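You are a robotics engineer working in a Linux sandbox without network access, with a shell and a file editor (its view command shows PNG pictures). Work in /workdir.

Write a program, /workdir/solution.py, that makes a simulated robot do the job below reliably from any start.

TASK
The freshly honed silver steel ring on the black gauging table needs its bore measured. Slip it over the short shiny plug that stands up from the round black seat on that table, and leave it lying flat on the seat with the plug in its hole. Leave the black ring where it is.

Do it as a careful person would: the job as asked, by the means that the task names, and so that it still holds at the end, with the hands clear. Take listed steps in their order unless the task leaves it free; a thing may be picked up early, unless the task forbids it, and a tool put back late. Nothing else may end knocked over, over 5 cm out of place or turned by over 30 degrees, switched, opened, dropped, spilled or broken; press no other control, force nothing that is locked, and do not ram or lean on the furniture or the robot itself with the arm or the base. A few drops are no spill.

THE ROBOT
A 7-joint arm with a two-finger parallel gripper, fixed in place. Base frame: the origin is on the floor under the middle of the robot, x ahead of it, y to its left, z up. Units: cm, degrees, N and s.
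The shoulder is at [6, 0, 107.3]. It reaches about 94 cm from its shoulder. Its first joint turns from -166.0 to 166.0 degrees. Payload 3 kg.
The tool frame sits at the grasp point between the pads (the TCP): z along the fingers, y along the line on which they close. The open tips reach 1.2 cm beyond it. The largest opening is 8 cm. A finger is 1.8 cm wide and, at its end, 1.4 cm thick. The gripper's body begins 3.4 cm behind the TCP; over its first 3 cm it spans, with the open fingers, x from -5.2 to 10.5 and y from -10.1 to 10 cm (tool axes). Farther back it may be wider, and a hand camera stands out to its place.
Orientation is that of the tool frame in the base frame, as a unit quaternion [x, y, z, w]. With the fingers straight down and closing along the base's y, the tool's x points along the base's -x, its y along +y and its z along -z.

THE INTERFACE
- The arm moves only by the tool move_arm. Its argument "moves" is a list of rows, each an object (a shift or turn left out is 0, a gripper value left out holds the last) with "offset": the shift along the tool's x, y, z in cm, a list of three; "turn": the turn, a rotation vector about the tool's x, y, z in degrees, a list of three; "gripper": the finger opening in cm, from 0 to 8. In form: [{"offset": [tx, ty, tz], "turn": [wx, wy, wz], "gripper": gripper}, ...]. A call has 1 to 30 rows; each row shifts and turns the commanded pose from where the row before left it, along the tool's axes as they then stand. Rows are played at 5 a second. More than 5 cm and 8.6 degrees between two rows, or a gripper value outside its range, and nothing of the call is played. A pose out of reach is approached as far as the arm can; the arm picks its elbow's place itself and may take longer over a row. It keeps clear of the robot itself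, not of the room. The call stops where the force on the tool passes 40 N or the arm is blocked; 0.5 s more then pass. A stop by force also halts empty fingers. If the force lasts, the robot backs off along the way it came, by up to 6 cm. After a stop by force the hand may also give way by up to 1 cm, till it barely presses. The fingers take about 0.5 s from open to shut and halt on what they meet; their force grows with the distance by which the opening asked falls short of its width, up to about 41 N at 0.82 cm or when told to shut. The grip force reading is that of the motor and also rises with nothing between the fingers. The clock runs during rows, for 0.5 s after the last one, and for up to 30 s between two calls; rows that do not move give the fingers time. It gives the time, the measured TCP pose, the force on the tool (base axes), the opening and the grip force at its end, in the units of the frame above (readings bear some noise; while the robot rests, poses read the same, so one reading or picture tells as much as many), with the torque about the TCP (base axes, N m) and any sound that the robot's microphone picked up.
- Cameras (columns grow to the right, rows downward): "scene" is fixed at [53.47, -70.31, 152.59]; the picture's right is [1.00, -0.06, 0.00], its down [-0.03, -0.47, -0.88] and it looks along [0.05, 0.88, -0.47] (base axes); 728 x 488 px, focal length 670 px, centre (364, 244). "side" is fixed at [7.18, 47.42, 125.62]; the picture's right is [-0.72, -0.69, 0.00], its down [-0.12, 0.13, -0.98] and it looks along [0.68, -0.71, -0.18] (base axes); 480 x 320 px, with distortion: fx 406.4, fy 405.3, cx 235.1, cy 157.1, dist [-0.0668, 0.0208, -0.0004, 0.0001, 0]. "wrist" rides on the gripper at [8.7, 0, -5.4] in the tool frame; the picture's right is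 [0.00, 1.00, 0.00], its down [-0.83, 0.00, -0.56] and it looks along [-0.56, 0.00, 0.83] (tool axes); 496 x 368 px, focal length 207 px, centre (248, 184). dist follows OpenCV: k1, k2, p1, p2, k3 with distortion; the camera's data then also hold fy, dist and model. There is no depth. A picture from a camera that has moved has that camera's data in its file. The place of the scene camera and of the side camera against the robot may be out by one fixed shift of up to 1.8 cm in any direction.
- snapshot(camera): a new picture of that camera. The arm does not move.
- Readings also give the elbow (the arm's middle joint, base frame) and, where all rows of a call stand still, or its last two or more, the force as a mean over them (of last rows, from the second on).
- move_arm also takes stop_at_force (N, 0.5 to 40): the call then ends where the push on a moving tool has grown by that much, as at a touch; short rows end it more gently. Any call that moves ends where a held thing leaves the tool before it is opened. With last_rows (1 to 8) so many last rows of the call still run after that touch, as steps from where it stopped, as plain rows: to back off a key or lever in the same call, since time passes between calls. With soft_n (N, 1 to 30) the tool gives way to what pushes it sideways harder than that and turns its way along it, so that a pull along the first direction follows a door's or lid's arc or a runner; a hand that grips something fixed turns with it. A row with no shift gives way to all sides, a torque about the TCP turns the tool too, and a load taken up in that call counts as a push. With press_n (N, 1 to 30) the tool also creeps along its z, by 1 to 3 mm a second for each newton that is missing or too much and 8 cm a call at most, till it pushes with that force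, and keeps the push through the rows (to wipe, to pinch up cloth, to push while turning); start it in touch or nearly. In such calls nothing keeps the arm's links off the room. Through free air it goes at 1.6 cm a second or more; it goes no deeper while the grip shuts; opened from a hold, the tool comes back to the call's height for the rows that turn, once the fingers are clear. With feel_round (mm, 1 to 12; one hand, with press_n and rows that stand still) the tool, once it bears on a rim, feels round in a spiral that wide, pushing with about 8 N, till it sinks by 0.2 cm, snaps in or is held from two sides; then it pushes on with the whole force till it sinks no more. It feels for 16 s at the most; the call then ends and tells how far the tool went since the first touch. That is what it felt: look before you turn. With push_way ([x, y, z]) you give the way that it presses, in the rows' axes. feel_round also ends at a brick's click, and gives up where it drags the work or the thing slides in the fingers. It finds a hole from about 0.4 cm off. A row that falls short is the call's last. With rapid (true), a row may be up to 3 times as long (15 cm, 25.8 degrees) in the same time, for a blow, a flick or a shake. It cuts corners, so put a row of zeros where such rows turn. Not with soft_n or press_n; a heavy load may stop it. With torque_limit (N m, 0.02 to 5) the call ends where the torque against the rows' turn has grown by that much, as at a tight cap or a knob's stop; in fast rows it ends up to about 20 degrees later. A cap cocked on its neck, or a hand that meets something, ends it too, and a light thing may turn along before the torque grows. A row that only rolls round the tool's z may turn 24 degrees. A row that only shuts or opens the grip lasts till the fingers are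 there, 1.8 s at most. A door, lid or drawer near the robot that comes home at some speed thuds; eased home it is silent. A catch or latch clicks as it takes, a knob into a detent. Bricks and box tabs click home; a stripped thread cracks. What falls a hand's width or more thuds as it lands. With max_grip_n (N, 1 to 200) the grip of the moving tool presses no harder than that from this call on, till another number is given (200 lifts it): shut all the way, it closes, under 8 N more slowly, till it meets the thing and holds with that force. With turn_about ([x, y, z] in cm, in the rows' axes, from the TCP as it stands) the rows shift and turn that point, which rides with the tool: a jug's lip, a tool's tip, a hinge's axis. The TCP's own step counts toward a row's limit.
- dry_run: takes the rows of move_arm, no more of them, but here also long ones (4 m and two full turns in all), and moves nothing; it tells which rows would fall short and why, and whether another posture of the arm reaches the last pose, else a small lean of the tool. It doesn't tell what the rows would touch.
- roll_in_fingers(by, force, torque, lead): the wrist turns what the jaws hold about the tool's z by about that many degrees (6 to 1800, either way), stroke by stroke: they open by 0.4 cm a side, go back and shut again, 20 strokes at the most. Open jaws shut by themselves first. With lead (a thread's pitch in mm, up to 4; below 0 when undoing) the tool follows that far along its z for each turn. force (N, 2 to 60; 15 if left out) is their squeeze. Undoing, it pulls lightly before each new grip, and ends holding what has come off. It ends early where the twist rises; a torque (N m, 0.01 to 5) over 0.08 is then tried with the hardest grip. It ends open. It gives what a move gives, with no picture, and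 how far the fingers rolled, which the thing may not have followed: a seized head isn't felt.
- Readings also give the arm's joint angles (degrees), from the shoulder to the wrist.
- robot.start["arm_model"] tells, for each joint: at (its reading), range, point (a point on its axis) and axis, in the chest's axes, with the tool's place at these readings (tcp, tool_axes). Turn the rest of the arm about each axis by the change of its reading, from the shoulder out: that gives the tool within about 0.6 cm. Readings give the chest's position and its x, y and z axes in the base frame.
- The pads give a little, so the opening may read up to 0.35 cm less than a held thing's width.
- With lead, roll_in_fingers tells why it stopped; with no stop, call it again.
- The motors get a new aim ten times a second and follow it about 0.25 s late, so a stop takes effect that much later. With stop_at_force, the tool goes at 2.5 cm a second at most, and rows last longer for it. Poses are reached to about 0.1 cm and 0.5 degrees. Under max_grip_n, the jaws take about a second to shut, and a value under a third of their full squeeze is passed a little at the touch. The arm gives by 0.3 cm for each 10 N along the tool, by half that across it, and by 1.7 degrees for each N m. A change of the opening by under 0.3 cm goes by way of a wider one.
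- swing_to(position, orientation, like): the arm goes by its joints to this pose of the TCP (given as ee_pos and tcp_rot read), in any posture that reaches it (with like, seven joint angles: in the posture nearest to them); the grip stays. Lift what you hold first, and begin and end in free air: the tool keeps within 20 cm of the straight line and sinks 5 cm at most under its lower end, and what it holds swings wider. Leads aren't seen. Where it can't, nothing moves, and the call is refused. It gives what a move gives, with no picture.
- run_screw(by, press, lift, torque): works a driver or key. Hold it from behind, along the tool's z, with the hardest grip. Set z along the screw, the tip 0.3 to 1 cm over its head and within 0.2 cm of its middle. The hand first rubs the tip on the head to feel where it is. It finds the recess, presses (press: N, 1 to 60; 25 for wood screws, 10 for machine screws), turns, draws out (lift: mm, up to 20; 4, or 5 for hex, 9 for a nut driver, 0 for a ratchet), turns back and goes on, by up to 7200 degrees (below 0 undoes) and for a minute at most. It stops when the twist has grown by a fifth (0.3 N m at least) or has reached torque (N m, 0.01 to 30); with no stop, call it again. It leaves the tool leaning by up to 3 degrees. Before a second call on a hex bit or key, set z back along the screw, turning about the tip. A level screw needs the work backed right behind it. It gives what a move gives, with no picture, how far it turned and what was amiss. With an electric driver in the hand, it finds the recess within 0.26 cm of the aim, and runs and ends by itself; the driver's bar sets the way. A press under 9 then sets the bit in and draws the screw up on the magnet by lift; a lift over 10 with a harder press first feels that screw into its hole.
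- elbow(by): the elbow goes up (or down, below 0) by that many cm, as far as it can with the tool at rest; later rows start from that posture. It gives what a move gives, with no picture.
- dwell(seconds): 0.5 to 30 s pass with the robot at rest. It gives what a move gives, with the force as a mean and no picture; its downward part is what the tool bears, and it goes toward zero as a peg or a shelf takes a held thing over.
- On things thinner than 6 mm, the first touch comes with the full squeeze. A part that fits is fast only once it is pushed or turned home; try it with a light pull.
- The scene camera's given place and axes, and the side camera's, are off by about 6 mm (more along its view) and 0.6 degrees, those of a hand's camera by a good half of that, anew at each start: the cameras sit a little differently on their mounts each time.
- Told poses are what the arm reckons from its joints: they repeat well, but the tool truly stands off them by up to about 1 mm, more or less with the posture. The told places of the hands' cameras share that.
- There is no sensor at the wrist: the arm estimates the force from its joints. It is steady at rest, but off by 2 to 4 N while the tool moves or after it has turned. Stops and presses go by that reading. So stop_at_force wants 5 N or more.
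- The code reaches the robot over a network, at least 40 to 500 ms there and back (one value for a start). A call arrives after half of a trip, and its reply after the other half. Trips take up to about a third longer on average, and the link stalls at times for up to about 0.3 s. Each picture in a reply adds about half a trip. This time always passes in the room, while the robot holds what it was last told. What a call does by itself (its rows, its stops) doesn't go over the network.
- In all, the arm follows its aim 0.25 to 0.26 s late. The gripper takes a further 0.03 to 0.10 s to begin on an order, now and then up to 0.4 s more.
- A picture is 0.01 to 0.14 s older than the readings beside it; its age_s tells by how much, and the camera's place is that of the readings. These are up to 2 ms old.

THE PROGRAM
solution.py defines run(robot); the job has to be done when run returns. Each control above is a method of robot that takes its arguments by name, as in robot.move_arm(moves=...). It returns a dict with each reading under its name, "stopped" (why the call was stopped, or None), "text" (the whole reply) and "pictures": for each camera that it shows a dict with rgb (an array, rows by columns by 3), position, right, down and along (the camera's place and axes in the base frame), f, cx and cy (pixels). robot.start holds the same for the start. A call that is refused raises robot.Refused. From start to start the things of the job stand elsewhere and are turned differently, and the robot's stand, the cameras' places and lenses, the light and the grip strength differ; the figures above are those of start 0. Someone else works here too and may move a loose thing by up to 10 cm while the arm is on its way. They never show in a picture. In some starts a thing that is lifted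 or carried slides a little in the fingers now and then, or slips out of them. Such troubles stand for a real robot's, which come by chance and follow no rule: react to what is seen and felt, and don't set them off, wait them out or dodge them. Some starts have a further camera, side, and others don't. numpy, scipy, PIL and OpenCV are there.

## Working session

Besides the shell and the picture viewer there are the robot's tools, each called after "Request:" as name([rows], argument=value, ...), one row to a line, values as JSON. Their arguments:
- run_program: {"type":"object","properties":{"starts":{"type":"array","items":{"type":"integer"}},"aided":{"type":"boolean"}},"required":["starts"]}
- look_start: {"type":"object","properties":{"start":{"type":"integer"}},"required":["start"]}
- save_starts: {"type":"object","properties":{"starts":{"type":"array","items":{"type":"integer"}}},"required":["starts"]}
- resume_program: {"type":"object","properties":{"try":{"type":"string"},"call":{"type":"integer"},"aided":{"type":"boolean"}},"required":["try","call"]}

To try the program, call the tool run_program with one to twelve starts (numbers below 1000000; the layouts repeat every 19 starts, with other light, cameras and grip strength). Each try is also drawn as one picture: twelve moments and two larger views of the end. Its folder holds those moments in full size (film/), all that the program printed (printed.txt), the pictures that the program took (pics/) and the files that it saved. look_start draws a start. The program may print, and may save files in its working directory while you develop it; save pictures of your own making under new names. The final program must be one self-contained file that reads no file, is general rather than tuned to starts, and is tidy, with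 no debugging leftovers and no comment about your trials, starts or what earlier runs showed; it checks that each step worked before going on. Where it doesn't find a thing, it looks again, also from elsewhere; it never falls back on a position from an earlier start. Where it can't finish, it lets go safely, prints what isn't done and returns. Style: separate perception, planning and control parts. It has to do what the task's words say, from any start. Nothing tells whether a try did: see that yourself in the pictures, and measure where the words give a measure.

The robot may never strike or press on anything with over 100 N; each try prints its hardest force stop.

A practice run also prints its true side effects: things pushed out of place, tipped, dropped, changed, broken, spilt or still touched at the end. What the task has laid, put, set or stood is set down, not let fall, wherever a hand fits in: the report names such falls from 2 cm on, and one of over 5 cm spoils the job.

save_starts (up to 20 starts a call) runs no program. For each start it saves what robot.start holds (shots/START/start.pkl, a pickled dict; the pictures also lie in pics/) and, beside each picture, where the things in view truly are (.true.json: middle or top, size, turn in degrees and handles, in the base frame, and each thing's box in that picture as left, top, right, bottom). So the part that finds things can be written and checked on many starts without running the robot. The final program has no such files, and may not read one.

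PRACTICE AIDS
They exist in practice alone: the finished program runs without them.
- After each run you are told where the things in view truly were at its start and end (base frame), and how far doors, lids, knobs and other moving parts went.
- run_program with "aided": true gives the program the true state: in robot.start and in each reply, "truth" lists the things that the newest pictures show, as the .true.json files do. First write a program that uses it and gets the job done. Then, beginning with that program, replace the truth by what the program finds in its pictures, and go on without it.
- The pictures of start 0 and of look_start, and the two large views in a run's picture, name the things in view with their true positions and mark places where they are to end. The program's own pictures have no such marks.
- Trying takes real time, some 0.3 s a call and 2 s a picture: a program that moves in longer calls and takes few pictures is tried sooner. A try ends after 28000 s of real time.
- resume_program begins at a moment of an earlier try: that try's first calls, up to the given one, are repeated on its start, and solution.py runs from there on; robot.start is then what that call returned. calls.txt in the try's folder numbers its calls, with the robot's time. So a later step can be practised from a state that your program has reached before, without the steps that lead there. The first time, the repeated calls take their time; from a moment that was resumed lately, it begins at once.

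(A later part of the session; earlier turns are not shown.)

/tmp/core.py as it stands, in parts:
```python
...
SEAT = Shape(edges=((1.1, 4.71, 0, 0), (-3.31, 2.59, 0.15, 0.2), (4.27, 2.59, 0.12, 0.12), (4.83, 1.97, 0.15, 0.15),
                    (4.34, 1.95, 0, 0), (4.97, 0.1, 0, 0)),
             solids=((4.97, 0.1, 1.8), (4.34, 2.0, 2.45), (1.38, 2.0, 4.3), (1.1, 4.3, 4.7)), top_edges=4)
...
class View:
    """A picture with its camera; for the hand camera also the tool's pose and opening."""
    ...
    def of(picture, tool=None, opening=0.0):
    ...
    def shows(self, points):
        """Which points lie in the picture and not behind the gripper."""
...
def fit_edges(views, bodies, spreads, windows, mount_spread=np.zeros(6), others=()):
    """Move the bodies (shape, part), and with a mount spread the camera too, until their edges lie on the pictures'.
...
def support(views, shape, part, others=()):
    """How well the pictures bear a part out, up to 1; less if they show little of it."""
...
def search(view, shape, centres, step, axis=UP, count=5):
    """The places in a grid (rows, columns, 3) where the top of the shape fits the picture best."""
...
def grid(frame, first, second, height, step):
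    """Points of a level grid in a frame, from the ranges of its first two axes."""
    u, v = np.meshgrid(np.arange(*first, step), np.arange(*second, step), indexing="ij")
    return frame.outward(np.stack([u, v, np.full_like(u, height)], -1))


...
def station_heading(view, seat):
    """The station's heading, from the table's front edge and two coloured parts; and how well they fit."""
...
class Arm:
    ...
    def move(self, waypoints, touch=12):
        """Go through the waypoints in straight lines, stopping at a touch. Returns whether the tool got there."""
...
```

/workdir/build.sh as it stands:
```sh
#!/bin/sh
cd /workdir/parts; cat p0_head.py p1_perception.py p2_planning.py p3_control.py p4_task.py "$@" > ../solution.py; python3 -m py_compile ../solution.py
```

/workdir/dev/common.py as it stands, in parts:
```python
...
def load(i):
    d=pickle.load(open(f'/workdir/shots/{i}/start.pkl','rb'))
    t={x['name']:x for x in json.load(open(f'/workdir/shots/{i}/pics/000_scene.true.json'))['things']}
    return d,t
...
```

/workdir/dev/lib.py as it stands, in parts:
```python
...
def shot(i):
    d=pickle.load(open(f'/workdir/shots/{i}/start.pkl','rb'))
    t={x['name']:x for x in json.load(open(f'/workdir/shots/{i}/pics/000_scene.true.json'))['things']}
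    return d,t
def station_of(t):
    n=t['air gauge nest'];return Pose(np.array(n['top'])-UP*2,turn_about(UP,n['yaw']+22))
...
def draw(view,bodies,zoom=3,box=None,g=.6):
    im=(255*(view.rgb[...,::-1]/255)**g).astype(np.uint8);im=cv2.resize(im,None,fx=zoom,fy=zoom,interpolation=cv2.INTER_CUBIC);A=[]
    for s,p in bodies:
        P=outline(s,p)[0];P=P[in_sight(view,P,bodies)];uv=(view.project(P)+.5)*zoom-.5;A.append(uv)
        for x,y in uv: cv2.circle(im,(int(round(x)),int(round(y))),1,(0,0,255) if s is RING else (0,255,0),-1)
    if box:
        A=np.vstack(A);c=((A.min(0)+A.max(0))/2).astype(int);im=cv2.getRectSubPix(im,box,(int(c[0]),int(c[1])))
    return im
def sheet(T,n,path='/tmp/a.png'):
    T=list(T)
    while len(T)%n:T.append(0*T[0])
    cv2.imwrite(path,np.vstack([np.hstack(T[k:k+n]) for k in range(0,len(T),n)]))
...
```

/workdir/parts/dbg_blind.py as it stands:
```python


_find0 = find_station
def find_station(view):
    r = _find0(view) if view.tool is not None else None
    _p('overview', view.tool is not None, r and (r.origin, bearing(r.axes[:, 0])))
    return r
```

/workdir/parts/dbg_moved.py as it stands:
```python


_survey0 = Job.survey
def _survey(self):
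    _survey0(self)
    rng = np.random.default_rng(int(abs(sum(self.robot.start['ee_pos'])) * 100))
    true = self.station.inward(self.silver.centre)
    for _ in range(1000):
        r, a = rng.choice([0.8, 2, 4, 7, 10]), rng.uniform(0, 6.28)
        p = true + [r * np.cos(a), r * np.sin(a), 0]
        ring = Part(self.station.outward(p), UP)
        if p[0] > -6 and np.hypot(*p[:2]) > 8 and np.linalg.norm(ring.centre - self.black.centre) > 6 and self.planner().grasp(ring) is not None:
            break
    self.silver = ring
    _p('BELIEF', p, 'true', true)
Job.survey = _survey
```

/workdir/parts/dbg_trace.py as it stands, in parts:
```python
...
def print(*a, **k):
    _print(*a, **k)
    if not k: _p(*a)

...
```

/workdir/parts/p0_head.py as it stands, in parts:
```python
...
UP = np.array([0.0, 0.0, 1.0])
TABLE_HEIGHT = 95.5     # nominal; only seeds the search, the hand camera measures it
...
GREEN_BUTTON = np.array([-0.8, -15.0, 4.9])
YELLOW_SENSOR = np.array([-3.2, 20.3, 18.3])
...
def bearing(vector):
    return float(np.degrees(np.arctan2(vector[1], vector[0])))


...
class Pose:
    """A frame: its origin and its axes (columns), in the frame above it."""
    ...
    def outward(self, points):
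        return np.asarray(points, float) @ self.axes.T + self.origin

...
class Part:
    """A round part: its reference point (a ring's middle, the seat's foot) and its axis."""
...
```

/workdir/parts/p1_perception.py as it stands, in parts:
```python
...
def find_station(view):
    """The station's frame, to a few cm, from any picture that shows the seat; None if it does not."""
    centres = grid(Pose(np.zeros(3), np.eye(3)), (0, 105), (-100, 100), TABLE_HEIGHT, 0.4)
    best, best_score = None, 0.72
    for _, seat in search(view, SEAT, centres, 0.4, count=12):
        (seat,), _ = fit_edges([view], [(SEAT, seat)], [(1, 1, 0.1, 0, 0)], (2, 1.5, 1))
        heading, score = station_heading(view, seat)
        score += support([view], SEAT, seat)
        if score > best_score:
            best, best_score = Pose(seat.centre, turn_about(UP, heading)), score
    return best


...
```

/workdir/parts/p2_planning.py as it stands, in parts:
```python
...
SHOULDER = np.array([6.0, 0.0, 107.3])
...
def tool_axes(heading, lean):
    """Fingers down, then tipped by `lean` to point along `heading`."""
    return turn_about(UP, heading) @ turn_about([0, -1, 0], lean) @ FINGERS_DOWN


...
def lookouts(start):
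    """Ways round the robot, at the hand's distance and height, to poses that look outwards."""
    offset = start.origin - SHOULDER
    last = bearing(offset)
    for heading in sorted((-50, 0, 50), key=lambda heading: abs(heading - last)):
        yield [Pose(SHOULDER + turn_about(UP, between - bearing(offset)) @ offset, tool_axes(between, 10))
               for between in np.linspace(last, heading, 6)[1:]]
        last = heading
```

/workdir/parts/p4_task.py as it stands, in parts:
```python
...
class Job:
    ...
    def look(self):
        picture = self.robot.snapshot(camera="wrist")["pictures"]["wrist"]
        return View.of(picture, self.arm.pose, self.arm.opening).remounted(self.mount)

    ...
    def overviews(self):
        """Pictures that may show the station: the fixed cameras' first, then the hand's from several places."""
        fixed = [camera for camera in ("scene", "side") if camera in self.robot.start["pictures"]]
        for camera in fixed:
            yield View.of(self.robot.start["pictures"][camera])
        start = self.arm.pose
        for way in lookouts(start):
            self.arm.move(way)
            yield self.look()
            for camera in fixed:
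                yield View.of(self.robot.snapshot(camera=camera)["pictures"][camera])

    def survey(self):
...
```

Request:
run_program(starts=[0,1,3,7,11,14,16,5], aided=true)

```text
start 0: the program ran to its end; ended at 41 s after 12 calls; force stops 0; side effects: none; picture: runs/021_start0/film.png
truly, at the start (base frame, cm): honed ring middle [79.7, 12.8, 96.6], turned -87.0 degrees; air gauge nest top [86.1, 1.4, 97.5], turned 0.0 degrees
truly, at the end (base frame, cm): honed ring middle [79.7, 12.8, 96.6], turned -87.0 degrees; air gauge nest top [86.1, 1.4, 97.5], turned 0.0 degrees
Not done: the silver ring is not on the seat, because the seat with its plug was not found.

start 1: the program ran to its end; ended at 123 s after 49 calls; force stops 0; side effects: none; picture: runs/021_start1/film.png
truly, at the start (base frame, cm): honed ring middle [74.5, 5.7, 96.6], turned 0.0 degrees; air gauge nest top [81.1, 1.4, 97.5], turned 0.0 degrees
truly, at the end (base frame, cm): honed ring middle [81.1, 1.4, 98.6], turned 2.0 degrees; air gauge nest top [81.1, 1.4, 97.5], turned 0.0 degrees; gauge button middle [86.0, -12.8, 99.9], slid to -0.0 (shut 0.0, open 0.4); master ring middle [70.5, 16.2, 96.6], turned 0.0 degrees; zero button middle [89.0, -20.2, 99.9], slid to -0.0 (shut 0.0, open 0.4); gauge air valve middle [70.2, -3.0, 76.6], turned to 0.0 degrees (shut 0.0, open 90.0)
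truly, parts that move: gauge button slides from 0 (shut) to 4 (open) mm: -0 at the start, -0 to -0 on the way, -0 at the end; zero button slides from 0 (shut) to 4 (open) mm: -0 at the start, -0 to -0 on the way, -0 at the end; gauge air valve turns from 0 (shut) to 90 (open) degrees: 0 at the start, 0 to 0 on the way, 0 at the end
Done: the silver ring lies flat on the seat with the plug in its bore.

start 3: the program ran to its end; ended at 104 s after 43 calls; force stops 0; side effects: none; picture: runs/021_start3/film.png
truly, at the start (base frame, cm): honed ring middle [57.8, -54.6, 96.6], turned -45.0 degrees; air gauge nest top [58.4, -63.5, 97.5], turned -45.0 degrees; master ring middle [62.4, -44.3, 96.6], turned -45.0 degrees
truly, at the end (base frame, cm): honed ring middle [58.4, -63.5, 98.6], turned -26.0 degrees; air gauge nest top [58.4, -63.5, 97.5], turned -45.0 degrees; gauge button middle [51.8, -77.0, 99.9], slid to -0.0 (shut 0.0, open 0.4); zero button middle [48.6, -84.3, 99.9], slid to -0.0 (shut 0.0, open 0.4); master ring middle [62.4, -44.3, 96.6], turned -45.0 degrees; gauge air valve middle [47.5, -58.8, 76.6], turned to 0.0 degrees (shut 0.0, open 90.0)
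truly, parts that move: gauge button slides from 0 (shut) to 4 (open) mm: -0 at the start, -0 to -0 on the way, -0 at the end; zero button slides from 0 (shut) to 4 (open) mm: -0 at the start, -0 to -0 on the way, -0 at the end; gauge air valve turns from 0 (shut) to 90 (open) degrees: 0 at the start, 0 to 0 on the way, 0 at the end
Done: the silver ring lies flat on the seat with the plug in its bore.

start 7: the program ran to its end; ended at 111 s after 47 calls; force stops 0; side effects: none; picture: runs/021_start7/film.png
truly, at the start (base frame, cm): honed ring middle [50.5, 54.9, 96.6], turned 45.0 degrees; air gauge nest top [59.9, 54.8, 97.5], turned 45.0 degrees
truly, at the end (base frame, cm): honed ring middle [59.9, 54.8, 98.6], turned 55.0 degrees; air gauge nest top [59.9, 54.8, 97.5], turned 45.0 degrees; gauge button middle [73.4, 48.2, 99.9], slid to -0.0 (shut 0.0, open 0.4); zero button middle [80.8, 45.1, 99.9], slid to -0.0 (shut 0.0, open 0.4); master ring middle [40.2, 59.5, 96.6], turned 45.0 degrees; gauge air valve middle [55.3, 44.0, 76.6], turned to 0.0 degrees (shut 0.0, open 90.0)
truly, parts that move: gauge button slides from 0 (shut) to 4 (open) mm: -0 at the start, -0 to -0 on the way, -0 at the end; zero button slides from 0 (shut) to 4 (open) mm: -0 at the start, -0 to -0 on the way, -0 at the end; gauge air valve turns from 0 (shut) to 90 (open) degrees: 0 at the start, 0 to 0 on the way, 0 at the end
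Done: the silver ring lies flat on the seat with the plug in its bore.

start 11: the program ran to its end; ended at 120 s after 48 calls; force stops 0; side effects: none; picture: runs/021_start11/film.png
truly, at the start (base frame, cm): honed ring middle [79.5, 9.2, 96.6], turned 0.0 degrees; air gauge nest top [86.1, 1.4, 97.5], turned 0.0 degrees
truly, at the end (base frame, cm): honed ring middle [86.1, 1.4, 98.6], turned 21.0 degrees; air gauge nest top [86.1, 1.4, 97.5], turned 0.0 degrees; gauge button middle [91.0, -12.8, 99.9], slid to -0.0 (shut 0.0, open 0.4); zero button middle [94.0, -20.2, 99.9], slid to -0.0 (shut 0.0, open 0.4); master ring middle [75.5, 19.7, 96.6], turned 0.0 degrees; gauge air valve middle [75.2, -3.0, 76.6], turned to 0.0 degrees (shut 0.0, open 90.0)
truly, parts that move: gauge button slides from 0 (shut) to 4 (open) mm: -0 at the start, -0 to -0 on the way, -0 at the end; zero button slides from 0 (shut) to 4 (open) mm: -0 at the start, -0 to -0 on the way, -0 at the end; gauge air valve turns from 0 (shut) to 90 (open) degrees: 0 at the start, 0 to 0 on the way, 0 at the end
Done: the silver ring lies flat on the seat with the plug in its bore.

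start 14: the program ran to its end; ended at 114 s after 47 calls; force stops 0; side effects: none; picture: runs/021_start14/film.png
truly, at the start (base frame, cm): honed ring middle [69.5, 10.2, 96.6], turned 0.0 degrees; air gauge nest top [76.1, 1.4, 97.5], turned 0.0 degrees
truly, at the end (base frame, cm): honed ring middle [76.1, 1.4, 98.6], turned -1.0 degrees; air gauge nest top [76.1, 1.4, 97.5], turned 0.0 degrees; gauge button middle [81.0, -12.8, 99.9], slid to -0.0 (shut 0.0, open 0.4); zero button middle [84.0, -20.2, 99.9], slid to -0.0 (shut 0.0, open 0.4); master ring middle [65.5, 20.7, 96.6], turned 0.0 degrees; gauge air valve middle [65.2, -3.0, 76.6], turned to 0.0 degrees (shut 0.0, open 90.0)
truly, parts that move: gauge button slides from 0 (shut) to 4 (open) mm: -0 at the start, -0 to -0 on the way, -0 at the end; zero button slides from 0 (shut) to 4 (open) mm: -0 at the start, -0 to -0 on the way, -0 at the end; gauge air valve turns from 0 (shut) to 90 (open) degrees: 0 at the start, 0 to 0 on the way, 0 at the end
Done: the silver ring lies flat on the seat with the plug in its bore.

start 16: the program ran to its end; ended at 105 s after 41 calls; force stops 0; side effects: none; picture: runs/021_start16/film.png
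truly, at the start (base frame, cm): honed ring middle [58.8, -46.5, 96.6], turned -45.0 degrees; air gauge nest top [58.4, -56.4, 97.5], turned -45.0 degrees
truly, at the end (base frame, cm): honed ring middle [58.4, -56.4, 98.6], turned -15.0 degrees; air gauge nest top [58.4, -56.4, 97.5], turned -45.0 degrees; gauge button middle [51.8, -69.9, 99.9], slid to -0.0 (shut 0.0, open 0.4); zero button middle [48.7, -77.2, 99.9], slid to -0.0 (shut 0.0, open 0.4); master ring middle [63.4, -36.2, 96.6], turned -45.0 degrees; gauge air valve middle [47.5, -51.8, 76.6], turned to 0.0 degrees (shut 0.0, open 90.0)
truly, parts that move: gauge button slides from 0 (shut) to 4 (open) mm: -0 at the start, -0 to -0 on the way, -0 at the end; zero button slides from 0 (shut) to 4 (open) mm: -0 at the start, -0 to -0 on the way, -0 at the end; gauge air valve turns from 0 (shut) to 90 (open) degrees: 0 at the start, 0 to 0 on the way, 0 at the end
Done: the silver ring lies flat on the seat with the plug in its bore.

start 5: the program ran to its end; ended at 101 s after 44 calls; force stops 0; side effects: none; picture: runs/021_start5/film.png
truly, at the start (base frame, cm): honed ring middle [74.5, 7.2, 96.6], turned 0.0 degrees; air gauge nest top [81.1, 1.4, 97.5], turned 0.0 degrees
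truly, at the end (base frame, cm): honed ring middle [81.1, 1.4, 98.6], turned 9.0 degrees; air gauge nest top [81.1, 1.4, 97.5], turned 0.0 degrees; gauge button middle [86.0, -12.8, 99.9], slid to -0.0 (shut 0.0, open 0.4); zero button middle [89.0, -20.2, 99.9], slid to -0.0 (shut 0.0, open 0.4); master ring middle [70.5, 17.7, 96.6], turned 0.0 degrees; gauge air valve middle [70.2, -3.0, 76.6], turned to 0.0 degrees (shut 0.0, open 90.0)
truly, parts that move: gauge button slides from 0 (shut) to 4 (open) mm: -0 at the start, -0 to -0 on the way, -0 at the end; zero button slides from 0 (shut) to 4 (open) mm: -0 at the start, -0 to -0 on the way, -0 at the end; gauge air valve turns from 0 (shut) to 90 (open) degrees: 0 at the start, 0 to 0 on the way, 0 at the end
Done: the silver ring lies flat on the seat with the plug in its bore.
```

```bash
cd /workdir; grep -h "overview\|BELIEF\|Trying\|stopped" runs/021_start{0,1,3,11}/trace.txt | cut -c1-150; ls runs/021_start0/pics | grep wrist.png; python3 - <<'E'
import cv2,glob,numpy as np
F=sorted(glob.glob('/workdir/runs/021_start0/pics/*_wrist.png'))
I=[cv2.imread(f) for f in F][:4]
cv2.imwrite('/tmp/a.png',np.vstack([np.hstack(I[:2]),np.hstack(I[2:4])]))
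E
```

```text
overview False None
overview False None
overview True None
overview False None
overview False None
overview True None
overview False None
overview False None
overview True None
overview False None
overview False None
overview False None
overview False None
overview True None
overview False None
overview False None
overview True (array([81.33,  1.5 , 94.35]), 22.056898414114926)
BELIEF [-4.98  7.17  1.1 ] true [-4.57  6.49  1.1 ]
overview False None
overview False None
overview True (array([ 58.75, -64.89,  94.26]), -22.844096931791945)
BELIEF [-3.2   9.83  1.1 ] true [-3.96  7.98  1.1 ]
overview False None
overview False None
overview True None
overview False None
overview False None
overview True (array([87.45,  1.77, 94.19]), 23.157333307558854)
BELIEF [-3.99  9.4   1.1 ] true [-3.25  9.71  1.1 ]
000_wrist.png
002_wrist.png
007_wrist.png
012_wrist.png
```

View /tmp/a.png

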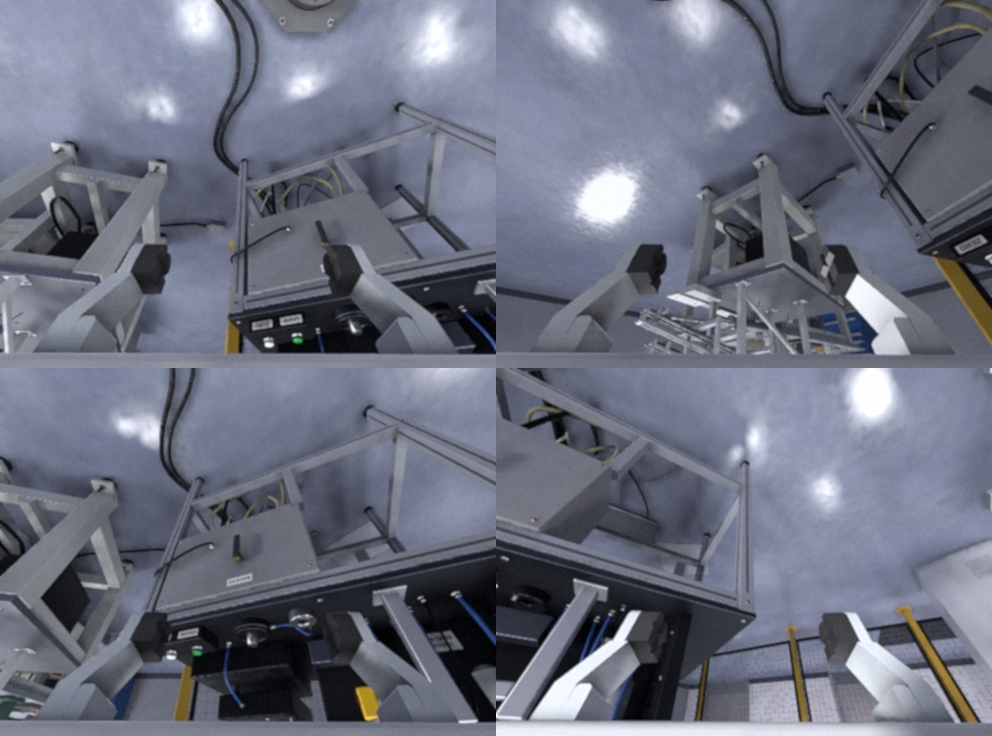

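Request:
save_starts(starts=[300,301,302,303,304,305,306,307,308,309,310,311,312,313,314,315,316,317,318,319])

```text
shots/300: start.pkl, pics/000_scene.true.json, pics/000_wrist.true.json, pics/000_side.true.json
shots/301: start.pkl, pics/000_scene.true.json, pics/000_wrist.true.json, pics/000_side.true.json
shots/302: start.pkl, pics/000_scene.true.json, pics/000_wrist.true.json, pics/000_side.true.json
shots/303: start.pkl, pics/000_scene.true.json, pics/000_wrist.true.json, pics/000_side.true.json
shots/304: start.pkl, pics/000_scene.true.json, pics/000_wrist.true.json, pics/000_side.true.json
shots/305: start.pkl, pics/000_scene.true.json, pics/000_wrist.true.json, pics/000_side.true.json
shots/306: start.pkl, pics/000_scene.true.json, pics/000_wrist.true.json, pics/000_side.true.json
shots/307: start.pkl, pics/000_scene.true.json, pics/000_wrist.true.json, pics/000_side.true.json
shots/308: start.pkl, pics/000_scene.true.json, pics/000_wrist.true.json, pics/000_side.true.json
shots/309: start.pkl, pics/000_scene.true.json, pics/000_wrist.true.json, pics/000_side.true.json
shots/310: start.pkl, pics/000_scene.true.json, pics/000_wrist.true.json, pics/000_side.true.json
shots/311: start.pkl, pics/000_scene.true.json, pics/000_wrist.true.json, pics/000_side.true.json
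shots/312: start.pkl, pics/000_scene.true.json, pics/000_wrist.true.json, pics/000_side.true.json
shots/313: start.pkl, pics/000_scene.true.json, pics/000_wrist.true.json, pics/000_side.true.json
shots/314: start.pkl, pics/000_scene.true.json, pics/000_wrist.true.json, pics/000_side.true.json
shots/315: start.pkl, pics/000_scene.true.json, pics/000_wrist.true.json, pics/000_side.true.json
shots/316: start.pkl, pics/000_scene.true.json, pics/000_wrist.true.json, pics/000_side.true.json
shots/317: start.pkl, pics/000_scene.true.json, pics/000_wrist.true.json, pics/000_side.true.json
shots/318: start.pkl, pics/000_scene.true.json, pics/000_wrist.true.json, pics/000_side.true.json
shots/319: start.pkl, pics/000_scene.true.json, pics/000_wrist.true.json, pics/000_side.true.json
```

Request:
save_starts(starts=[320,321,322,323,324,325,326,327,328,329,330,331,332,333,334,335,336,337,338,339])

```text
shots/320: start.pkl, pics/000_scene.true.json, pics/000_wrist.true.json, pics/000_side.true.json
shots/321: start.pkl, pics/000_scene.true.json, pics/000_wrist.true.json, pics/000_side.true.json
shots/322: start.pkl, pics/000_scene.true.json, pics/000_wrist.true.json, pics/000_side.true.json
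shots/323: start.pkl, pics/000_scene.true.json, pics/000_wrist.true.json, pics/000_side.true.json
shots/324: start.pkl, pics/000_scene.true.json, pics/000_wrist.true.json, pics/000_side.true.json
shots/325: start.pkl, pics/000_scene.true.json, pics/000_wrist.true.json, pics/000_side.true.json
shots/326: start.pkl, pics/000_scene.true.json, pics/000_wrist.true.json, pics/000_side.true.json
shots/327: start.pkl, pics/000_scene.true.json, pics/000_wrist.true.json, pics/000_side.true.json
shots/328: start.pkl, pics/000_scene.true.json, pics/000_wrist.true.json, pics/000_side.true.json
shots/329: start.pkl, pics/000_scene.true.json, pics/000_wrist.true.json, pics/000_side.true.json
shots/330: start.pkl, pics/000_scene.true.json, pics/000_wrist.true.json, pics/000_side.true.json
shots/331: start.pkl, pics/000_scene.true.json, pics/000_wrist.true.json, pics/000_side.true.json
shots/332: start.pkl, pics/000_scene.true.json, pics/000_wrist.true.json, pics/000_side.true.json
shots/333: start.pkl, pics/000_scene.true.json, pics/000_wrist.true.json, pics/000_side.true.json
shots/334: start.pkl, pics/000_scene.true.json, pics/000_wrist.true.json, pics/000_side.true.json
shots/335: start.pkl, pics/000_scene.true.json, pics/000_wrist.true.json, pics/000_side.true.json
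shots/336: start.pkl, pics/000_scene.true.json, pics/000_wrist.true.json, pics/000_side.true.json
shots/337: start.pkl, pics/000_scene.true.json, pics/000_wrist.true.json, pics/000_side.true.json
shots/338: start.pkl, pics/000_scene.true.json, pics/000_wrist.true.json, pics/000_side.true.json
shots/339: start.pkl, pics/000_scene.true.json, pics/000_wrist.true.json, pics/000_side.true.json
```

```bash
cd /workdir/dev; export OMP_NUM_THREADS=1; cat > t_station2.py <<'E'
from lib import *
from multiprocessing import Pool
def cands(view):
    centres = grid(Pose(np.zeros(3), np.eye(3)), (0, 105), (-100, 100), TABLE_HEIGHT, 0.4);R=[]
    for _, seat in search(view, SEAT, centres, 0.4, count=12):
        (seat,), _ = fit_edges([view], [(SEAT, seat)], [(1, 1, 0.1, 0, 0)], (2, 1.5, 1))
        h, s = station_heading(view, seat);R.append((s+support([view], SEAT, seat),s,seat.centre,h))
    return R
def rate(view,st):
    R=cands(view);good=[r for r in R if np.linalg.norm(r[2]-st.origin)<6];bad=[r[0] for r in R if np.linalg.norm(r[2]-st.origin)>=6]
    g=max(good,key=lambda r:r[0],default=None)
    return (f'{g[0]:.2f} e{np.linalg.norm(g[2]-st.origin):.1f} h{g[3]-bearing(st.axes[:,0]):+.0f}' if g else 'none          ')+f' bad {max(bad,default=0):.2f}'
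def job(i):
    d,t=shot(i)
    if 'air gauge nest' not in t: return f'{i} nest not in scene truth'
    st=station_of(t)
    return f'{i} L{i%19:2d} '+' | '.join(rate(View.of(d['pictures'][c]),st) for c in ('scene','side') if c in d['pictures'])
if __name__=='__main__':
    j=json.load(open('/workdir/runs/021_start0/pics/007_wrist.json'));j['rgb']=cv2.imread('/workdir/runs/021_start0/pics/007_wrist.png')[...,::-1]
    print('hand',rate(View.of(j),station_of(shot(0)[1])))
    with Pool(2) as p: print('\n'.join(p.map(job,range(300,340))))
E
timeout 560 python3 t_station2.py
```

```text
hand 0.89 e0.6 h+1 bad 0.52
300 L15 1.22 e1.1 h-0 bad 0.43 | none           bad 0.67
301 L16 1.11 e0.9 h-1 bad 0.30 | 1.04 e1.2 h+1 bad 0.41
302 L17 1.28 e1.1 h+1 bad 0.42 | 0.94 e0.8 h+1 bad 0.59
303 L18 1.09 e0.6 h-1 bad 0.35 | 1.05 e0.8 h+1 bad 0.41
304 L 0 1.15 e1.1 h-0 bad 0.29 | none           bad 0.92
305 L 1 1.27 e0.8 h+0 bad 0.30 | 0.88 e0.8 h+0 bad 0.49
306 L 2 1.31 e0.6 h+0 bad 0.54 | 0.93 e1.1 h+1 bad 0.54
307 L 3 1.21 e0.7 h+1 bad 0.44 | none           bad 0.64
308 L 4 1.04 e1.9 h-0 bad 0.34 | 0.98 e1.3 h+1 bad 0.51
309 L 5 1.14 e1.4 h+0 bad 0.43 | 0.95 e0.6 h+1 bad 0.42
310 L 6 1.02 e1.3 h+0 bad 0.37 | 0.93 e1.3 h-0 bad 0.51
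311 L 7 1.16 e1.2 h+0 bad 0.35 | 0.98 e1.0 h+1 bad 0.51
312 L 8 1.14 e2.3 h+0 bad 0.39 | 1.04 e0.6 h-1 bad 0.60
313 L 9 1.15 e1.8 h+1 bad 0.41 | 1.02 e1.0 h-0 bad 0.54
314 L10 1.20 e1.5 h-1 bad 0.33 | 0.96 e2.6 h+2 bad 0.43
315 L11 1.31 e1.9 h+1 bad 0.35 | 0.92 e3.1 h+1 bad 0.43
316 L12 1.31 e1.6 h-0 bad 0.35 | 0.92 e2.1 h+0 bad 0.59
317 L13 1.10 e1.4 h+0 bad 0.34 | 0.89 e1.0 h+1 bad 0.66
318 L14 1.21 e0.8 h+1 bad 0.40 | 0.91 e4.7 h+1 bad 0.61
319 L15 1.15 e1.4 h-1 bad 0.36 | 0.92 e1.5 h+0 bad 0.66
320 L16 1.13 e1.0 h-0 bad 0.41 | 0.99 e0.6 h-0 bad 0.56
321 L17 1.27 e1.4 h-0 bad 0.47 | 0.84 e2.1 h-1 bad 0.69
322 L18 1.25 e0.9 h+0 bad 0.43 | 0.88 e0.7 h+0 bad 0.55
323 L 0 1.33 e1.2 h-0 bad 0.58 | 0.98 e1.8 h+0 bad 0.56
324 L 1 1.09 e0.3 h+0 bad 0.33 | 0.85 e2.8 h-0 bad 0.53
325 L 2 1.00 e1.3 h-3 bad 0.44 | 1.06 e0.4 h-0 bad 0.58
326 L 3 1.23 e1.3 h-0 bad 0.40 | none           bad 0.66
327 L 4 1.19 e1.9 h+1 bad 0.42 | none           bad 0.63
328 L 5 1.15 e1.5 h-0 bad 0.33 | none           bad 0.60
329 L 6 1.05 e0.7 h+1 bad 0.35 | none           bad 0.60
330 L 7 1.11 e1.2 h+1 bad 0.32 | 0.79 e1.0 h-1 bad 0.47
331 L 8 1.21 e1.1 h+0 bad 0.38 | 0.99 e0.8 h+0 bad 0.41
332 L 9 1.08 e1.1 h+0 bad 0.33 | 1.11 e0.9 h+0 bad 0.44
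333 L10 1.30 e1.9 h+0 bad 0.37 | 0.94 e1.7 h+1 bad 0.47
334 L11 1.09 e2.0 h+0 bad 0.32 | 0.93 e1.1 h+0 bad 0.57
335 L12 1.13 e1.4 h+0 bad 0.31 | 0.84 e1.6 h-2 bad 0.71
336 L13 1.26 e1.0 h+0 bad 0.35 | 1.15 e0.3 h+1 bad 0.44
337 L14 1.21 e0.2 h-0 bad 0.37 | 0.99 e1.8 h+1 bad 0.51
338 L15 0.98 e1.4 h-1 bad 0.32 | 1.04 e1.1 h-0 bad 0.49
339 L16 1.15 e1.5 h-0 bad 0.34 | 0.94 e0.4 h-0 bad 0.44
```

```bash
cd /workdir/parts; python3 - <<'E'
def sub(f,a,b):
    s=open(f).read();assert s.count(a)==1,(f,a,s.count(a));open(f,'w').write(s.replace(a,b))
sub('p4_task.py','''        """Pictures that may show the station: the fixed cameras' first, then the hand's from several places."""
        fixed = [camera for camera in ("scene", "side") if camera in self.robot.start["pictures"]]
        for camera in fixed:
            yield View.of(self.robot.start["pictures"][camera])
        start = self.arm.pose
        for way in lookouts(start):
            self.arm.move(way)
            yield self.look()
            for camera in fixed:
                yield View.of(self.robot.snapshot(camera=camera)["pictures"][camera])
''','''        """Pictures that may show the station: the scene camera's, the hand's from several places, the side one's."""
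        yield View.of(self.robot.start["pictures"]["scene"])
        for way in lookouts(self.arm.pose):
            self.arm.move(way)
            yield self.look()
            yield View.of(self.robot.snapshot(camera="scene")["pictures"]["scene"])
        if "side" in self.robot.start["pictures"]:
            yield View.of(self.robot.snapshot(camera="side")["pictures"]["side"])
''')
sub('p2_planning.py',"tool_axes(between, 10))","tool_axes(between, 25))")
E
cd ..; ./build.sh dbg_trace.py dbg_moved.py dbg_blind.py
```

```text
(no output)
```

Request:
run_program(starts=[0,12,13,4], aided=true)

```text
start 0: the program ran to its end; ended at 44 s after 10 calls; force stops 0; side effects: none; picture: runs/024_start0/film.png
truly, at the start (base frame, cm): honed ring middle [79.7, 12.8, 96.6], turned -87.0 degrees; air gauge nest top [86.1, 1.4, 97.5], turned 0.0 degrees
truly, at the end (base frame, cm): honed ring middle [79.7, 12.8, 96.6], turned -87.0 degrees; air gauge nest top [86.1, 1.4, 97.5], turned 0.0 degrees
Not done: the silver ring is not on the seat, because the seat with its plug was not found.

start 12: the program ran to its end; ended at 150 s after 52 calls; force stops 0; side effects: none; picture: runs/024_start12/film.png
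truly, at the start (base frame, cm): honed ring middle [69.5, 8.8, 96.6], turned 0.0 degrees; air gauge nest top [76.1, 1.4, 97.5], turned 0.0 degrees; master ring middle [65.5, 19.3, 96.6], turned 0.0 degrees
truly, at the end (base frame, cm): honed ring middle [76.1, 1.4, 98.6], turned 20.0 degrees; air gauge nest top [76.1, 1.4, 97.5], turned 0.0 degrees; gauge button middle [81.0, -12.8, 99.9], slid to -0.0 (shut 0.0, open 0.4); zero button middle [84.0, -20.2, 99.9], slid to -0.0 (shut 0.0, open 0.4); master ring middle [65.5, 19.3, 96.6], turned 0.0 degrees; gauge air valve middle [65.2, -3.0, 76.6], turned to 0.0 degrees (shut 0.0, open 90.0)
truly, parts that move: gauge button slides from 0 (shut) to 4 (open) mm: -0 at the start, -0 to -0 on the way, -0 at the end; zero button slides from 0 (shut) to 4 (open) mm: -0 at the start, -0 to -0 on the way, -0 at the end; gauge air valve turns from 0 (shut) to 90 (open) degrees: 0 at the start, 0 to 0 on the way, 0 at the end
Setback: the ring is no longer where it was.
Done: the silver ring lies flat on the seat with the plug in its bore.

start 13: the program ran to its end; ended at 54 s after 10 calls; force stops 0; side effects: none; picture: runs/024_start13/film.png
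truly, at the start (base frame, cm): honed ring middle [69.5, 8.1, 96.6], turned 0.0 degrees; air gauge nest top [76.1, 1.4, 97.5], turned 0.0 degrees; master ring middle [65.5, 18.6, 96.6], turned 0.0 degrees
truly, at the end (base frame, cm): honed ring middle [69.5, 8.1, 96.6], turned 0.0 degrees; air gauge nest top [76.1, 1.4, 97.5], turned 0.0 degrees; master ring middle [65.5, 18.6, 96.6], turned 0.0 degrees
Not done: the silver ring is not on the seat, because the seat with its plug was not found.

start 4: the program ran to its end; ended at 99 s after 44 calls; force stops 0; side effects: none; picture: runs/024_start4/film.png
truly, at the start (base frame, cm): honed ring middle [69.4, 5.6, 96.6], turned 0.0 degrees; air gauge nest top [76.1, 1.4, 97.5], turned 0.0 degrees; master ring middle [65.5, 16.1, 96.6], turned 0.0 degrees; gauge button middle [81.0, -12.8, 99.9], slid to -0.0 (shut 0.0, open 0.4)
truly, at the end (base frame, cm): honed ring middle [76.1, 1.4, 98.6], turned 0.0 degrees; air gauge nest top [76.1, 1.4, 97.5], turned 0.0 degrees; gauge button middle [81.0, -12.8, 99.9], slid to -0.0 (shut 0.0, open 0.4); master ring middle [65.5, 16.1, 96.6], turned 0.0 degrees; zero button middle [84.0, -20.2, 99.9], slid to -0.0 (shut 0.0, open 0.4); gauge air valve middle [65.2, -3.0, 76.6], turned to 0.0 degrees (shut 0.0, open 90.0)
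truly, parts that move: gauge button slides from 0 (shut) to 4 (open) mm: -0 at the start, -0 to -0 on the way, -0 at the end; zero button slides from 0 (shut) to 4 (open) mm: -0 at the start, -0 to -0 on the way, -0 at the end; gauge air valve turns from 0 (shut) to 90 (open) degrees: 0 at the start, 0 to 0 on the way, 0 at the end
Done: the silver ring lies flat on the seat with the plug in its bore.
```

```bash
cd /workdir; ls runs | tail -8; grep -h "overview\|BELIEF\|Trying\|stopped" runs/024_start{0,13}/trace.txt | cut -c1-190; cat runs/024_start13/calls.txt | cut -c1-200; python3 - <<'E'
import cv2,glob,numpy as np
R=[]
for s in (0,13):
    F=sorted(glob.glob(f'/workdir/runs/024_start{s}/pics/*_wrist.png'))[1:4]
    R.append(np.hstack([cv2.imread(f) for f in F]))
cv2.imwrite('/tmp/a.png',np.vstack(R))
E
```

```text
021_start16
021_start3
021_start5
021_start7
024_start0
024_start12
024_start13
024_start4
overview False None
overview True None
overview False None
overview True None
overview False None
overview True None
overview False None
overview False None
overview False None
overview True None
overview False None
overview True None
overview False None
overview True None
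overview False None
overview False None
1 4.1 s move_arm
2 4.3 s snapshot
3 8.3 s snapshot
4 20.9 s move_arm
5 21.1 s snapshot
6 25.5 s snapshot
7 49.5 s move_arm
8 49.6 s snapshot
9 53.7 s snapshot
10 54.0 s snapshot
```

View /tmp/a.png

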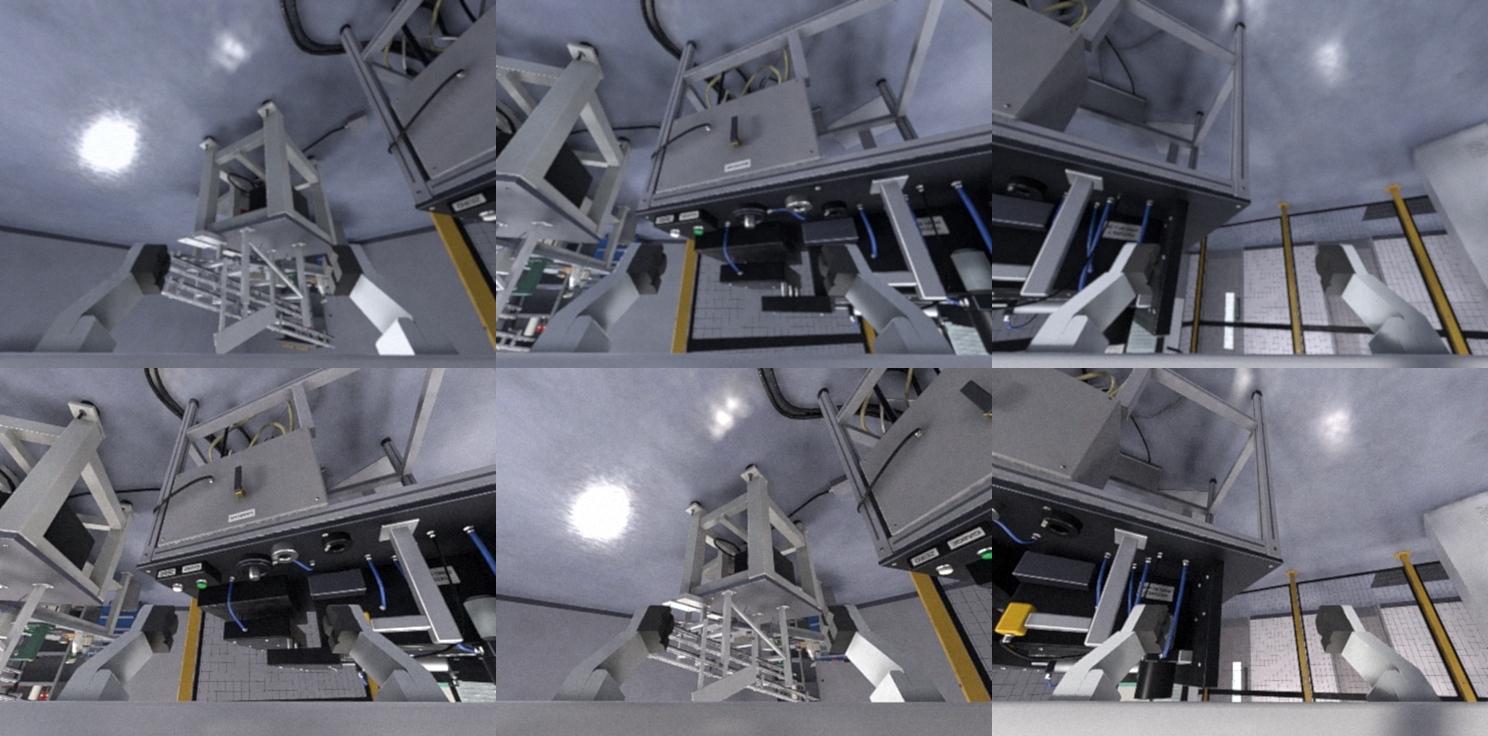

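```bash
cd /workdir/dev; export OMP_NUM_THREADS=1; cat > t_station3.py <<'E'
from t_station2 import *
C=Rotation.from_matrix(np.column_stack([[0,1,0],[-.83,0,-.56],[-.56,0,.83]])).as_matrix()
def job(a):
    f,s=a
    j=json.load(open(f[:-4]+'.json'));j['rgb']=cv2.imread(f)[...,::-1];v=View.of(j)
    ax=v.camera.axes@C.T;v=View.of(j,Pose(v.camera.origin-ax@[8.7,0,-5.4],ax),8.0);st=station_of(shot(s)[1])
    R=cands(v);good=[r for r in R if np.linalg.norm(r[2]-st.origin)<6];g=max(good,key=lambda r:r[0],default=None)
    return f[14:]+' '+rate(v,st)+f' cues {g and round(g[1],2)} shown {v.shows(st.outward([[0,0,3],GREEN_BUTTON,YELLOW_SENSOR]))}'
J=[]
for r in sorted(glob.glob('/workdir/runs/02[14]_*')):
    n=open(r+'/trace.txt').read().count('overview True')
    J+=[(f,int(r.split('start')[-1])) for f in sorted(glob.glob(r+'/pics/*_wrist.png'))[1:1+n]]
with Pool(2) as p: print('\n'.join(p.map(job,J)))
E
python3 t_station3.py
```

```text
021_start0/pics/002_wrist.png none           bad 0.54 cues None shown [False False False]
021_start0/pics/007_wrist.png 0.70 e0.6 h+2 bad 0.53 cues 0.37 shown [ True  True False]
021_start0/pics/012_wrist.png none           bad 0.53 cues None shown [False False False]
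021_start1/pics/002_wrist.png none           bad 0.44 cues None shown [False False False]
021_start1/pics/007_wrist.png 0.83 e1.2 h+0 bad 0.39 cues 0.39 shown [ True  True False]
021_start11/pics/003_wrist.png none           bad 0.44 cues None shown [False False False]
021_start11/pics/008_wrist.png 0.82 e1.9 h+1 bad 0.48 cues 0.39 shown [ True  True False]
021_start14/pics/002_wrist.png none           bad 0.39 cues None shown [False False False]
021_start14/pics/007_wrist.png 0.86 e0.7 h-0 bad 0.49 cues 0.38 shown [ True  True False]
021_start16/pics/003_wrist.png 0.87 e2.1 h+7 bad 0.38 cues 0.41 shown [ True  True False]
021_start3/pics/003_wrist.png 0.77 e1.9 h+0 bad 0.42 cues 0.35 shown [ True  True False]
021_start5/pics/003_wrist.png 0.82 e2.0 h-1 bad 0.48 cues 0.39 shown [ True  True False]
021_start7/pics/002_wrist.png none           bad 0.56 cues None shown [False  True False]
021_start7/pics/007_wrist.png 0.90 e0.5 h+1 bad 0.47 cues 0.43 shown [ True  True  True]
024_start0/pics/002_wrist.png none           bad 0.63 cues None shown [False False False]
024_start0/pics/006_wrist.png none           bad 0.52 cues None shown [ True  True False]
024_start0/pics/010_wrist.png none           bad 0.51 cues None shown [False False False]
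024_start12/pics/003_wrist.png none           bad 0.51 cues None shown [False False False]
024_start12/pics/007_wrist.png 0.94 e0.2 h+1 bad 0.49 cues 0.54 shown [ True  True  True]
024_start13/pics/002_wrist.png 0.69 e0.7 h+1 bad 0.52 cues 0.37 shown [ True  True False]
024_start13/pics/006_wrist.png none           bad 0.50 cues None shown [False False False]
024_start13/pics/010_wrist.png none           bad 0.56 cues None shown [False False False]
024_start4/pics/002_wrist.png 0.88 e1.8 h+1 bad 0.47 cues 0.54 shown [ True  True  True]
```

```bash
cd /workdir/parts; python3 - <<'E'
def sub(f,a,b):
    s=open(f).read();assert s.count(a)==1,(f,a,s.count(a));open(f,'w').write(s.replace(a,b))
sub('p2_planning.py',"tool_axes(between, 25))","tool_axes(between, 10))")
sub('p2_planning.py','''at the hand's distance and height, to poses that look outwards."""
    offset = start.origin - SHOULDER
''','''at the hand's distance and a little higher, to poses that look outwards."""
    offset = start.origin + 8 * UP - SHOULDER
''')
sub('p1_perception.py',"None, 0.72","None, 0.66")
E
cd ..; ./build.sh dbg_trace.py dbg_moved.py dbg_blind.py
```

```text
(no output)
```

Request:
run_program(starts=[0,13,6,8], aided=true)

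```text
start 0: the program ran to its end; ended at 46 s after 10 calls; force stops 0; side effects: none; picture: runs/025_start0/film.png
truly, at the start (base frame, cm): honed ring middle [79.7, 12.8, 96.6], turned -87.0 degrees; air gauge nest top [86.1, 1.4, 97.5], turned 0.0 degrees
truly, at the end (base frame, cm): honed ring middle [79.7, 12.8, 96.6], turned -87.0 degrees; air gauge nest top [86.1, 1.4, 97.5], turned 0.0 degrees
Not done: the silver ring is not on the seat, because the seat with its plug was not found.

start 13: the program ran to its end; ended at 112 s after 44 calls; force stops 0; side effects: none; picture: runs/025_start13/film.png
truly, at the start (base frame, cm): honed ring middle [69.5, 8.1, 96.6], turned 0.0 degrees; air gauge nest top [76.1, 1.4, 97.5], turned 0.0 degrees; master ring middle [65.5, 18.6, 96.6], turned 0.0 degrees
truly, at the end (base frame, cm): honed ring middle [76.1, 1.4, 98.6], turned 10.0 degrees; air gauge nest top [76.1, 1.4, 97.5], turned 0.0 degrees; gauge button middle [81.0, -12.8, 99.9], slid to -0.0 (shut 0.0, open 0.4); zero button middle [84.0, -20.2, 99.9], slid to -0.0 (shut 0.0, open 0.4); master ring middle [65.5, 18.6, 96.6], turned 0.0 degrees; gauge air valve middle [65.2, -3.0, 76.6], turned to 0.0 degrees (shut 0.0, open 90.0)
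truly, parts that move: gauge button slides from 0 (shut) to 4 (open) mm: -0 at the start, -0 to -0 on the way, -0 at the end; zero button slides from 0 (shut) to 4 (open) mm: -0 at the start, -0 to -0 on the way, -0 at the end; gauge air valve turns from 0 (shut) to 90 (open) degrees: 0 at the start, 0 to 0 on the way, 0 at the end
Done: the silver ring lies flat on the seat with the plug in its bore.

start 6: the program ran to its end; ended at 95 s after 40 calls; force stops 0; side effects: none; picture: runs/025_start6/film.png
truly, at the start (base frame, cm): honed ring middle [74.5, 6.3, 96.6], turned 0.0 degrees; air gauge nest top [81.1, 1.4, 97.5], turned 0.0 degrees; master ring middle [70.5, 16.8, 96.6], turned 0.0 degrees; gauge button middle [86.0, -12.8, 99.9], slid to -0.0 (shut 0.0, open 0.4); gauge air valve middle [70.2, -3.0, 76.6], turned to 0.0 degrees (shut 0.0, open 90.0)
truly, at the end (base frame, cm): honed ring middle [81.1, 1.4, 98.6], turned 1.0 degrees; air gauge nest top [81.1, 1.4, 97.5], turned 0.0 degrees; gauge button middle [86.0, -12.8, 99.9], slid to -0.0 (shut 0.0, open 0.4); master ring middle [70.5, 16.8, 96.6], turned 0.0 degrees; zero button middle [89.0, -20.2, 99.9], slid to -0.0 (shut 0.0, open 0.4); gauge air valve middle [70.2, -3.0, 76.6], turned to 0.0 degrees (shut 0.0, open 90.0)
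truly, parts that move: gauge button slides from 0 (shut) to 4 (open) mm: -0 at the start, -0 to -0 on the way, -0 at the end; gauge air valve turns from 0 (shut) to 90 (open) degrees: 0 at the start, 0 to 0 on the way, 0 at the end; zero button slides from 0 (shut) to 4 (open) mm: -0 at the start, -0 to -0 on the way, -0 at the end
Done: the silver ring lies flat on the seat with the plug in its bore.

start 8: the program ran to its end; ended at 131 s after 47 calls; force stops 0; side effects: none; picture: runs/025_start8/film.png
truly, at the start (base frame, cm): honed ring middle [69.5, 7.8, 96.6], turned 0.0 degrees; air gauge nest top [76.1, 1.4, 97.5], turned 0.0 degrees
truly, at the end (base frame, cm): honed ring middle [76.1, 1.4, 98.6], turned 10.0 degrees; air gauge nest top [76.1, 1.4, 97.5], turned 0.0 degrees; gauge button middle [81.0, -12.8, 99.9], slid to -0.0 (shut 0.0, open 0.4); zero button middle [84.0, -20.2, 99.9], slid to -0.0 (shut 0.0, open 0.4); master ring middle [65.5, 18.3, 96.6], turned 0.0 degrees; gauge air valve middle [65.2, -3.0, 76.6], turned to 0.0 degrees (shut 0.0, open 90.0)
truly, parts that move: gauge button slides from 0 (shut) to 4 (open) mm: -0 at the start, -0 to -0 on the way, -0 at the end; zero button slides from 0 (shut) to 4 (open) mm: -0 at the start, -0 to -0 on the way, -0 at the end; gauge air valve turns from 0 (shut) to 90 (open) degrees: 0 at the start, 0 to 0 on the way, 0 at the end
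Done: the silver ring lies flat on the seat with the plug in its bore.
```

```bash
cd /workdir/dev; export OMP_NUM_THREADS=1; sed -i "s#runs/02\[14\]_\*#runs/025_*#" t_station3.py; python3 t_station3.py; cat > t_station4.py <<'E'
from t_station2 import *
C=Rotation.from_matrix(np.column_stack([[0,1,0],[-.83,0,-.56],[-.56,0,.83]])).as_matrix()
st=station_of(shot(0)[1]);T=[]
for f in ('/workdir/runs/025_start0/pics/006_wrist.png','/workdir/runs/024_start0/pics/006_wrist.png'):
    j=json.load(open(f[:-4]+'.json'));j['rgb']=cv2.imread(f)[...,::-1];v=View.of(j)
    ax=v.camera.axes@C.T;v=View.of(j,Pose(v.camera.origin-ax@[8.7,0,-5.4],ax),8.0)
    centres = grid(Pose(np.zeros(3), np.eye(3)), (0, 105), (-100, 100), TABLE_HEIGHT, 0.4)
    P=search(v,SEAT,centres,0.4,count=200)
    print([(k,round(s,2),p.centre) for k,(s,p) in enumerate(P) if np.linalg.norm(p.centre-st.origin)<6],[round(s,2) for s,p in P[:12]])
    T.append(draw(v,[(SEAT,Part(st.origin,UP))],4,(600,400)))
sheet(T,2)
E
python3 t_station4.py
```

```text
025_start0/pics/003_wrist.png none           bad 0.55 cues None shown [False False False]
025_start0/pics/007_wrist.png 0.58 e0.3 h+2 bad 0.46 cues 0.37 shown [ True  True False]
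025_start0/pics/011_wrist.png none           bad 0.47 cues None shown [False False False]
025_start13/pics/003_wrist.png 0.67 e1.4 h+0 bad 0.40 cues 0.39 shown [ True  True False]
025_start6/pics/003_wrist.png 1.01 e0.6 h+1 bad 0.46 cues 0.6 shown [ True  True  True]
025_start8/pics/003_wrist.png none           bad 0.42 cues None shown [False  True False]
025_start8/pics/007_wrist.png 0.93 e1.1 h+5 bad 0.44 cues 0.52 shown [ True  True False]Traceback (most recent call last):
  File "/workdir/dev/t_station4.py", line 5, in <module>
    j=json.load(open(f[:-4]+'.json'));j['rgb']=cv2.imread(f)[...,::-1];v=View.of(j)
                ~~~~^^^^^^^^^^^^^^^^
FileNotFoundError: [Errno 2] No such file or directory: '/workdir/runs/025_start0/pics/006_wrist.json'
```

```bash
cd /workdir; ./build.sh; awk 'length>120{print FILENAME": "FNR": "length}' solution.py; python3 -m pyflakes solution.py 2>&1 | head; python3 - <<'E'
import ast,re
src=open('/workdir/solution.py').read();t=ast.parse(src)
names=set()
for n in ast.walk(t):
    if isinstance(n,(ast.FunctionDef,ast.ClassDef)): names.add(n.name)
for n in t.body:
    if isinstance(n,ast.Assign):
        for x in ast.walk(n.targets[0]):
            if isinstance(x,ast.Name): names.add(x.id)
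    if isinstance(n,(ast.Import,ast.ImportFrom)):
        for a in n.names: names.add(a.asname or a.name)
print([n for n in names if len(re.findall(r'\b'+n+r'\b',src))<2])
print([src[:m.start()].count('\n') for m in re.finditer(r'\n{4,}',src)], [src[:m.start()].count('\n') for m in re.finditer(r'[^\n]\n{1,2}# -----.*\n# [A-Z]',src)])
E
./build.sh dbg_trace.py
```

```text
python3.13: No module named pyflakes
['run']
[130] [13, 542]
```

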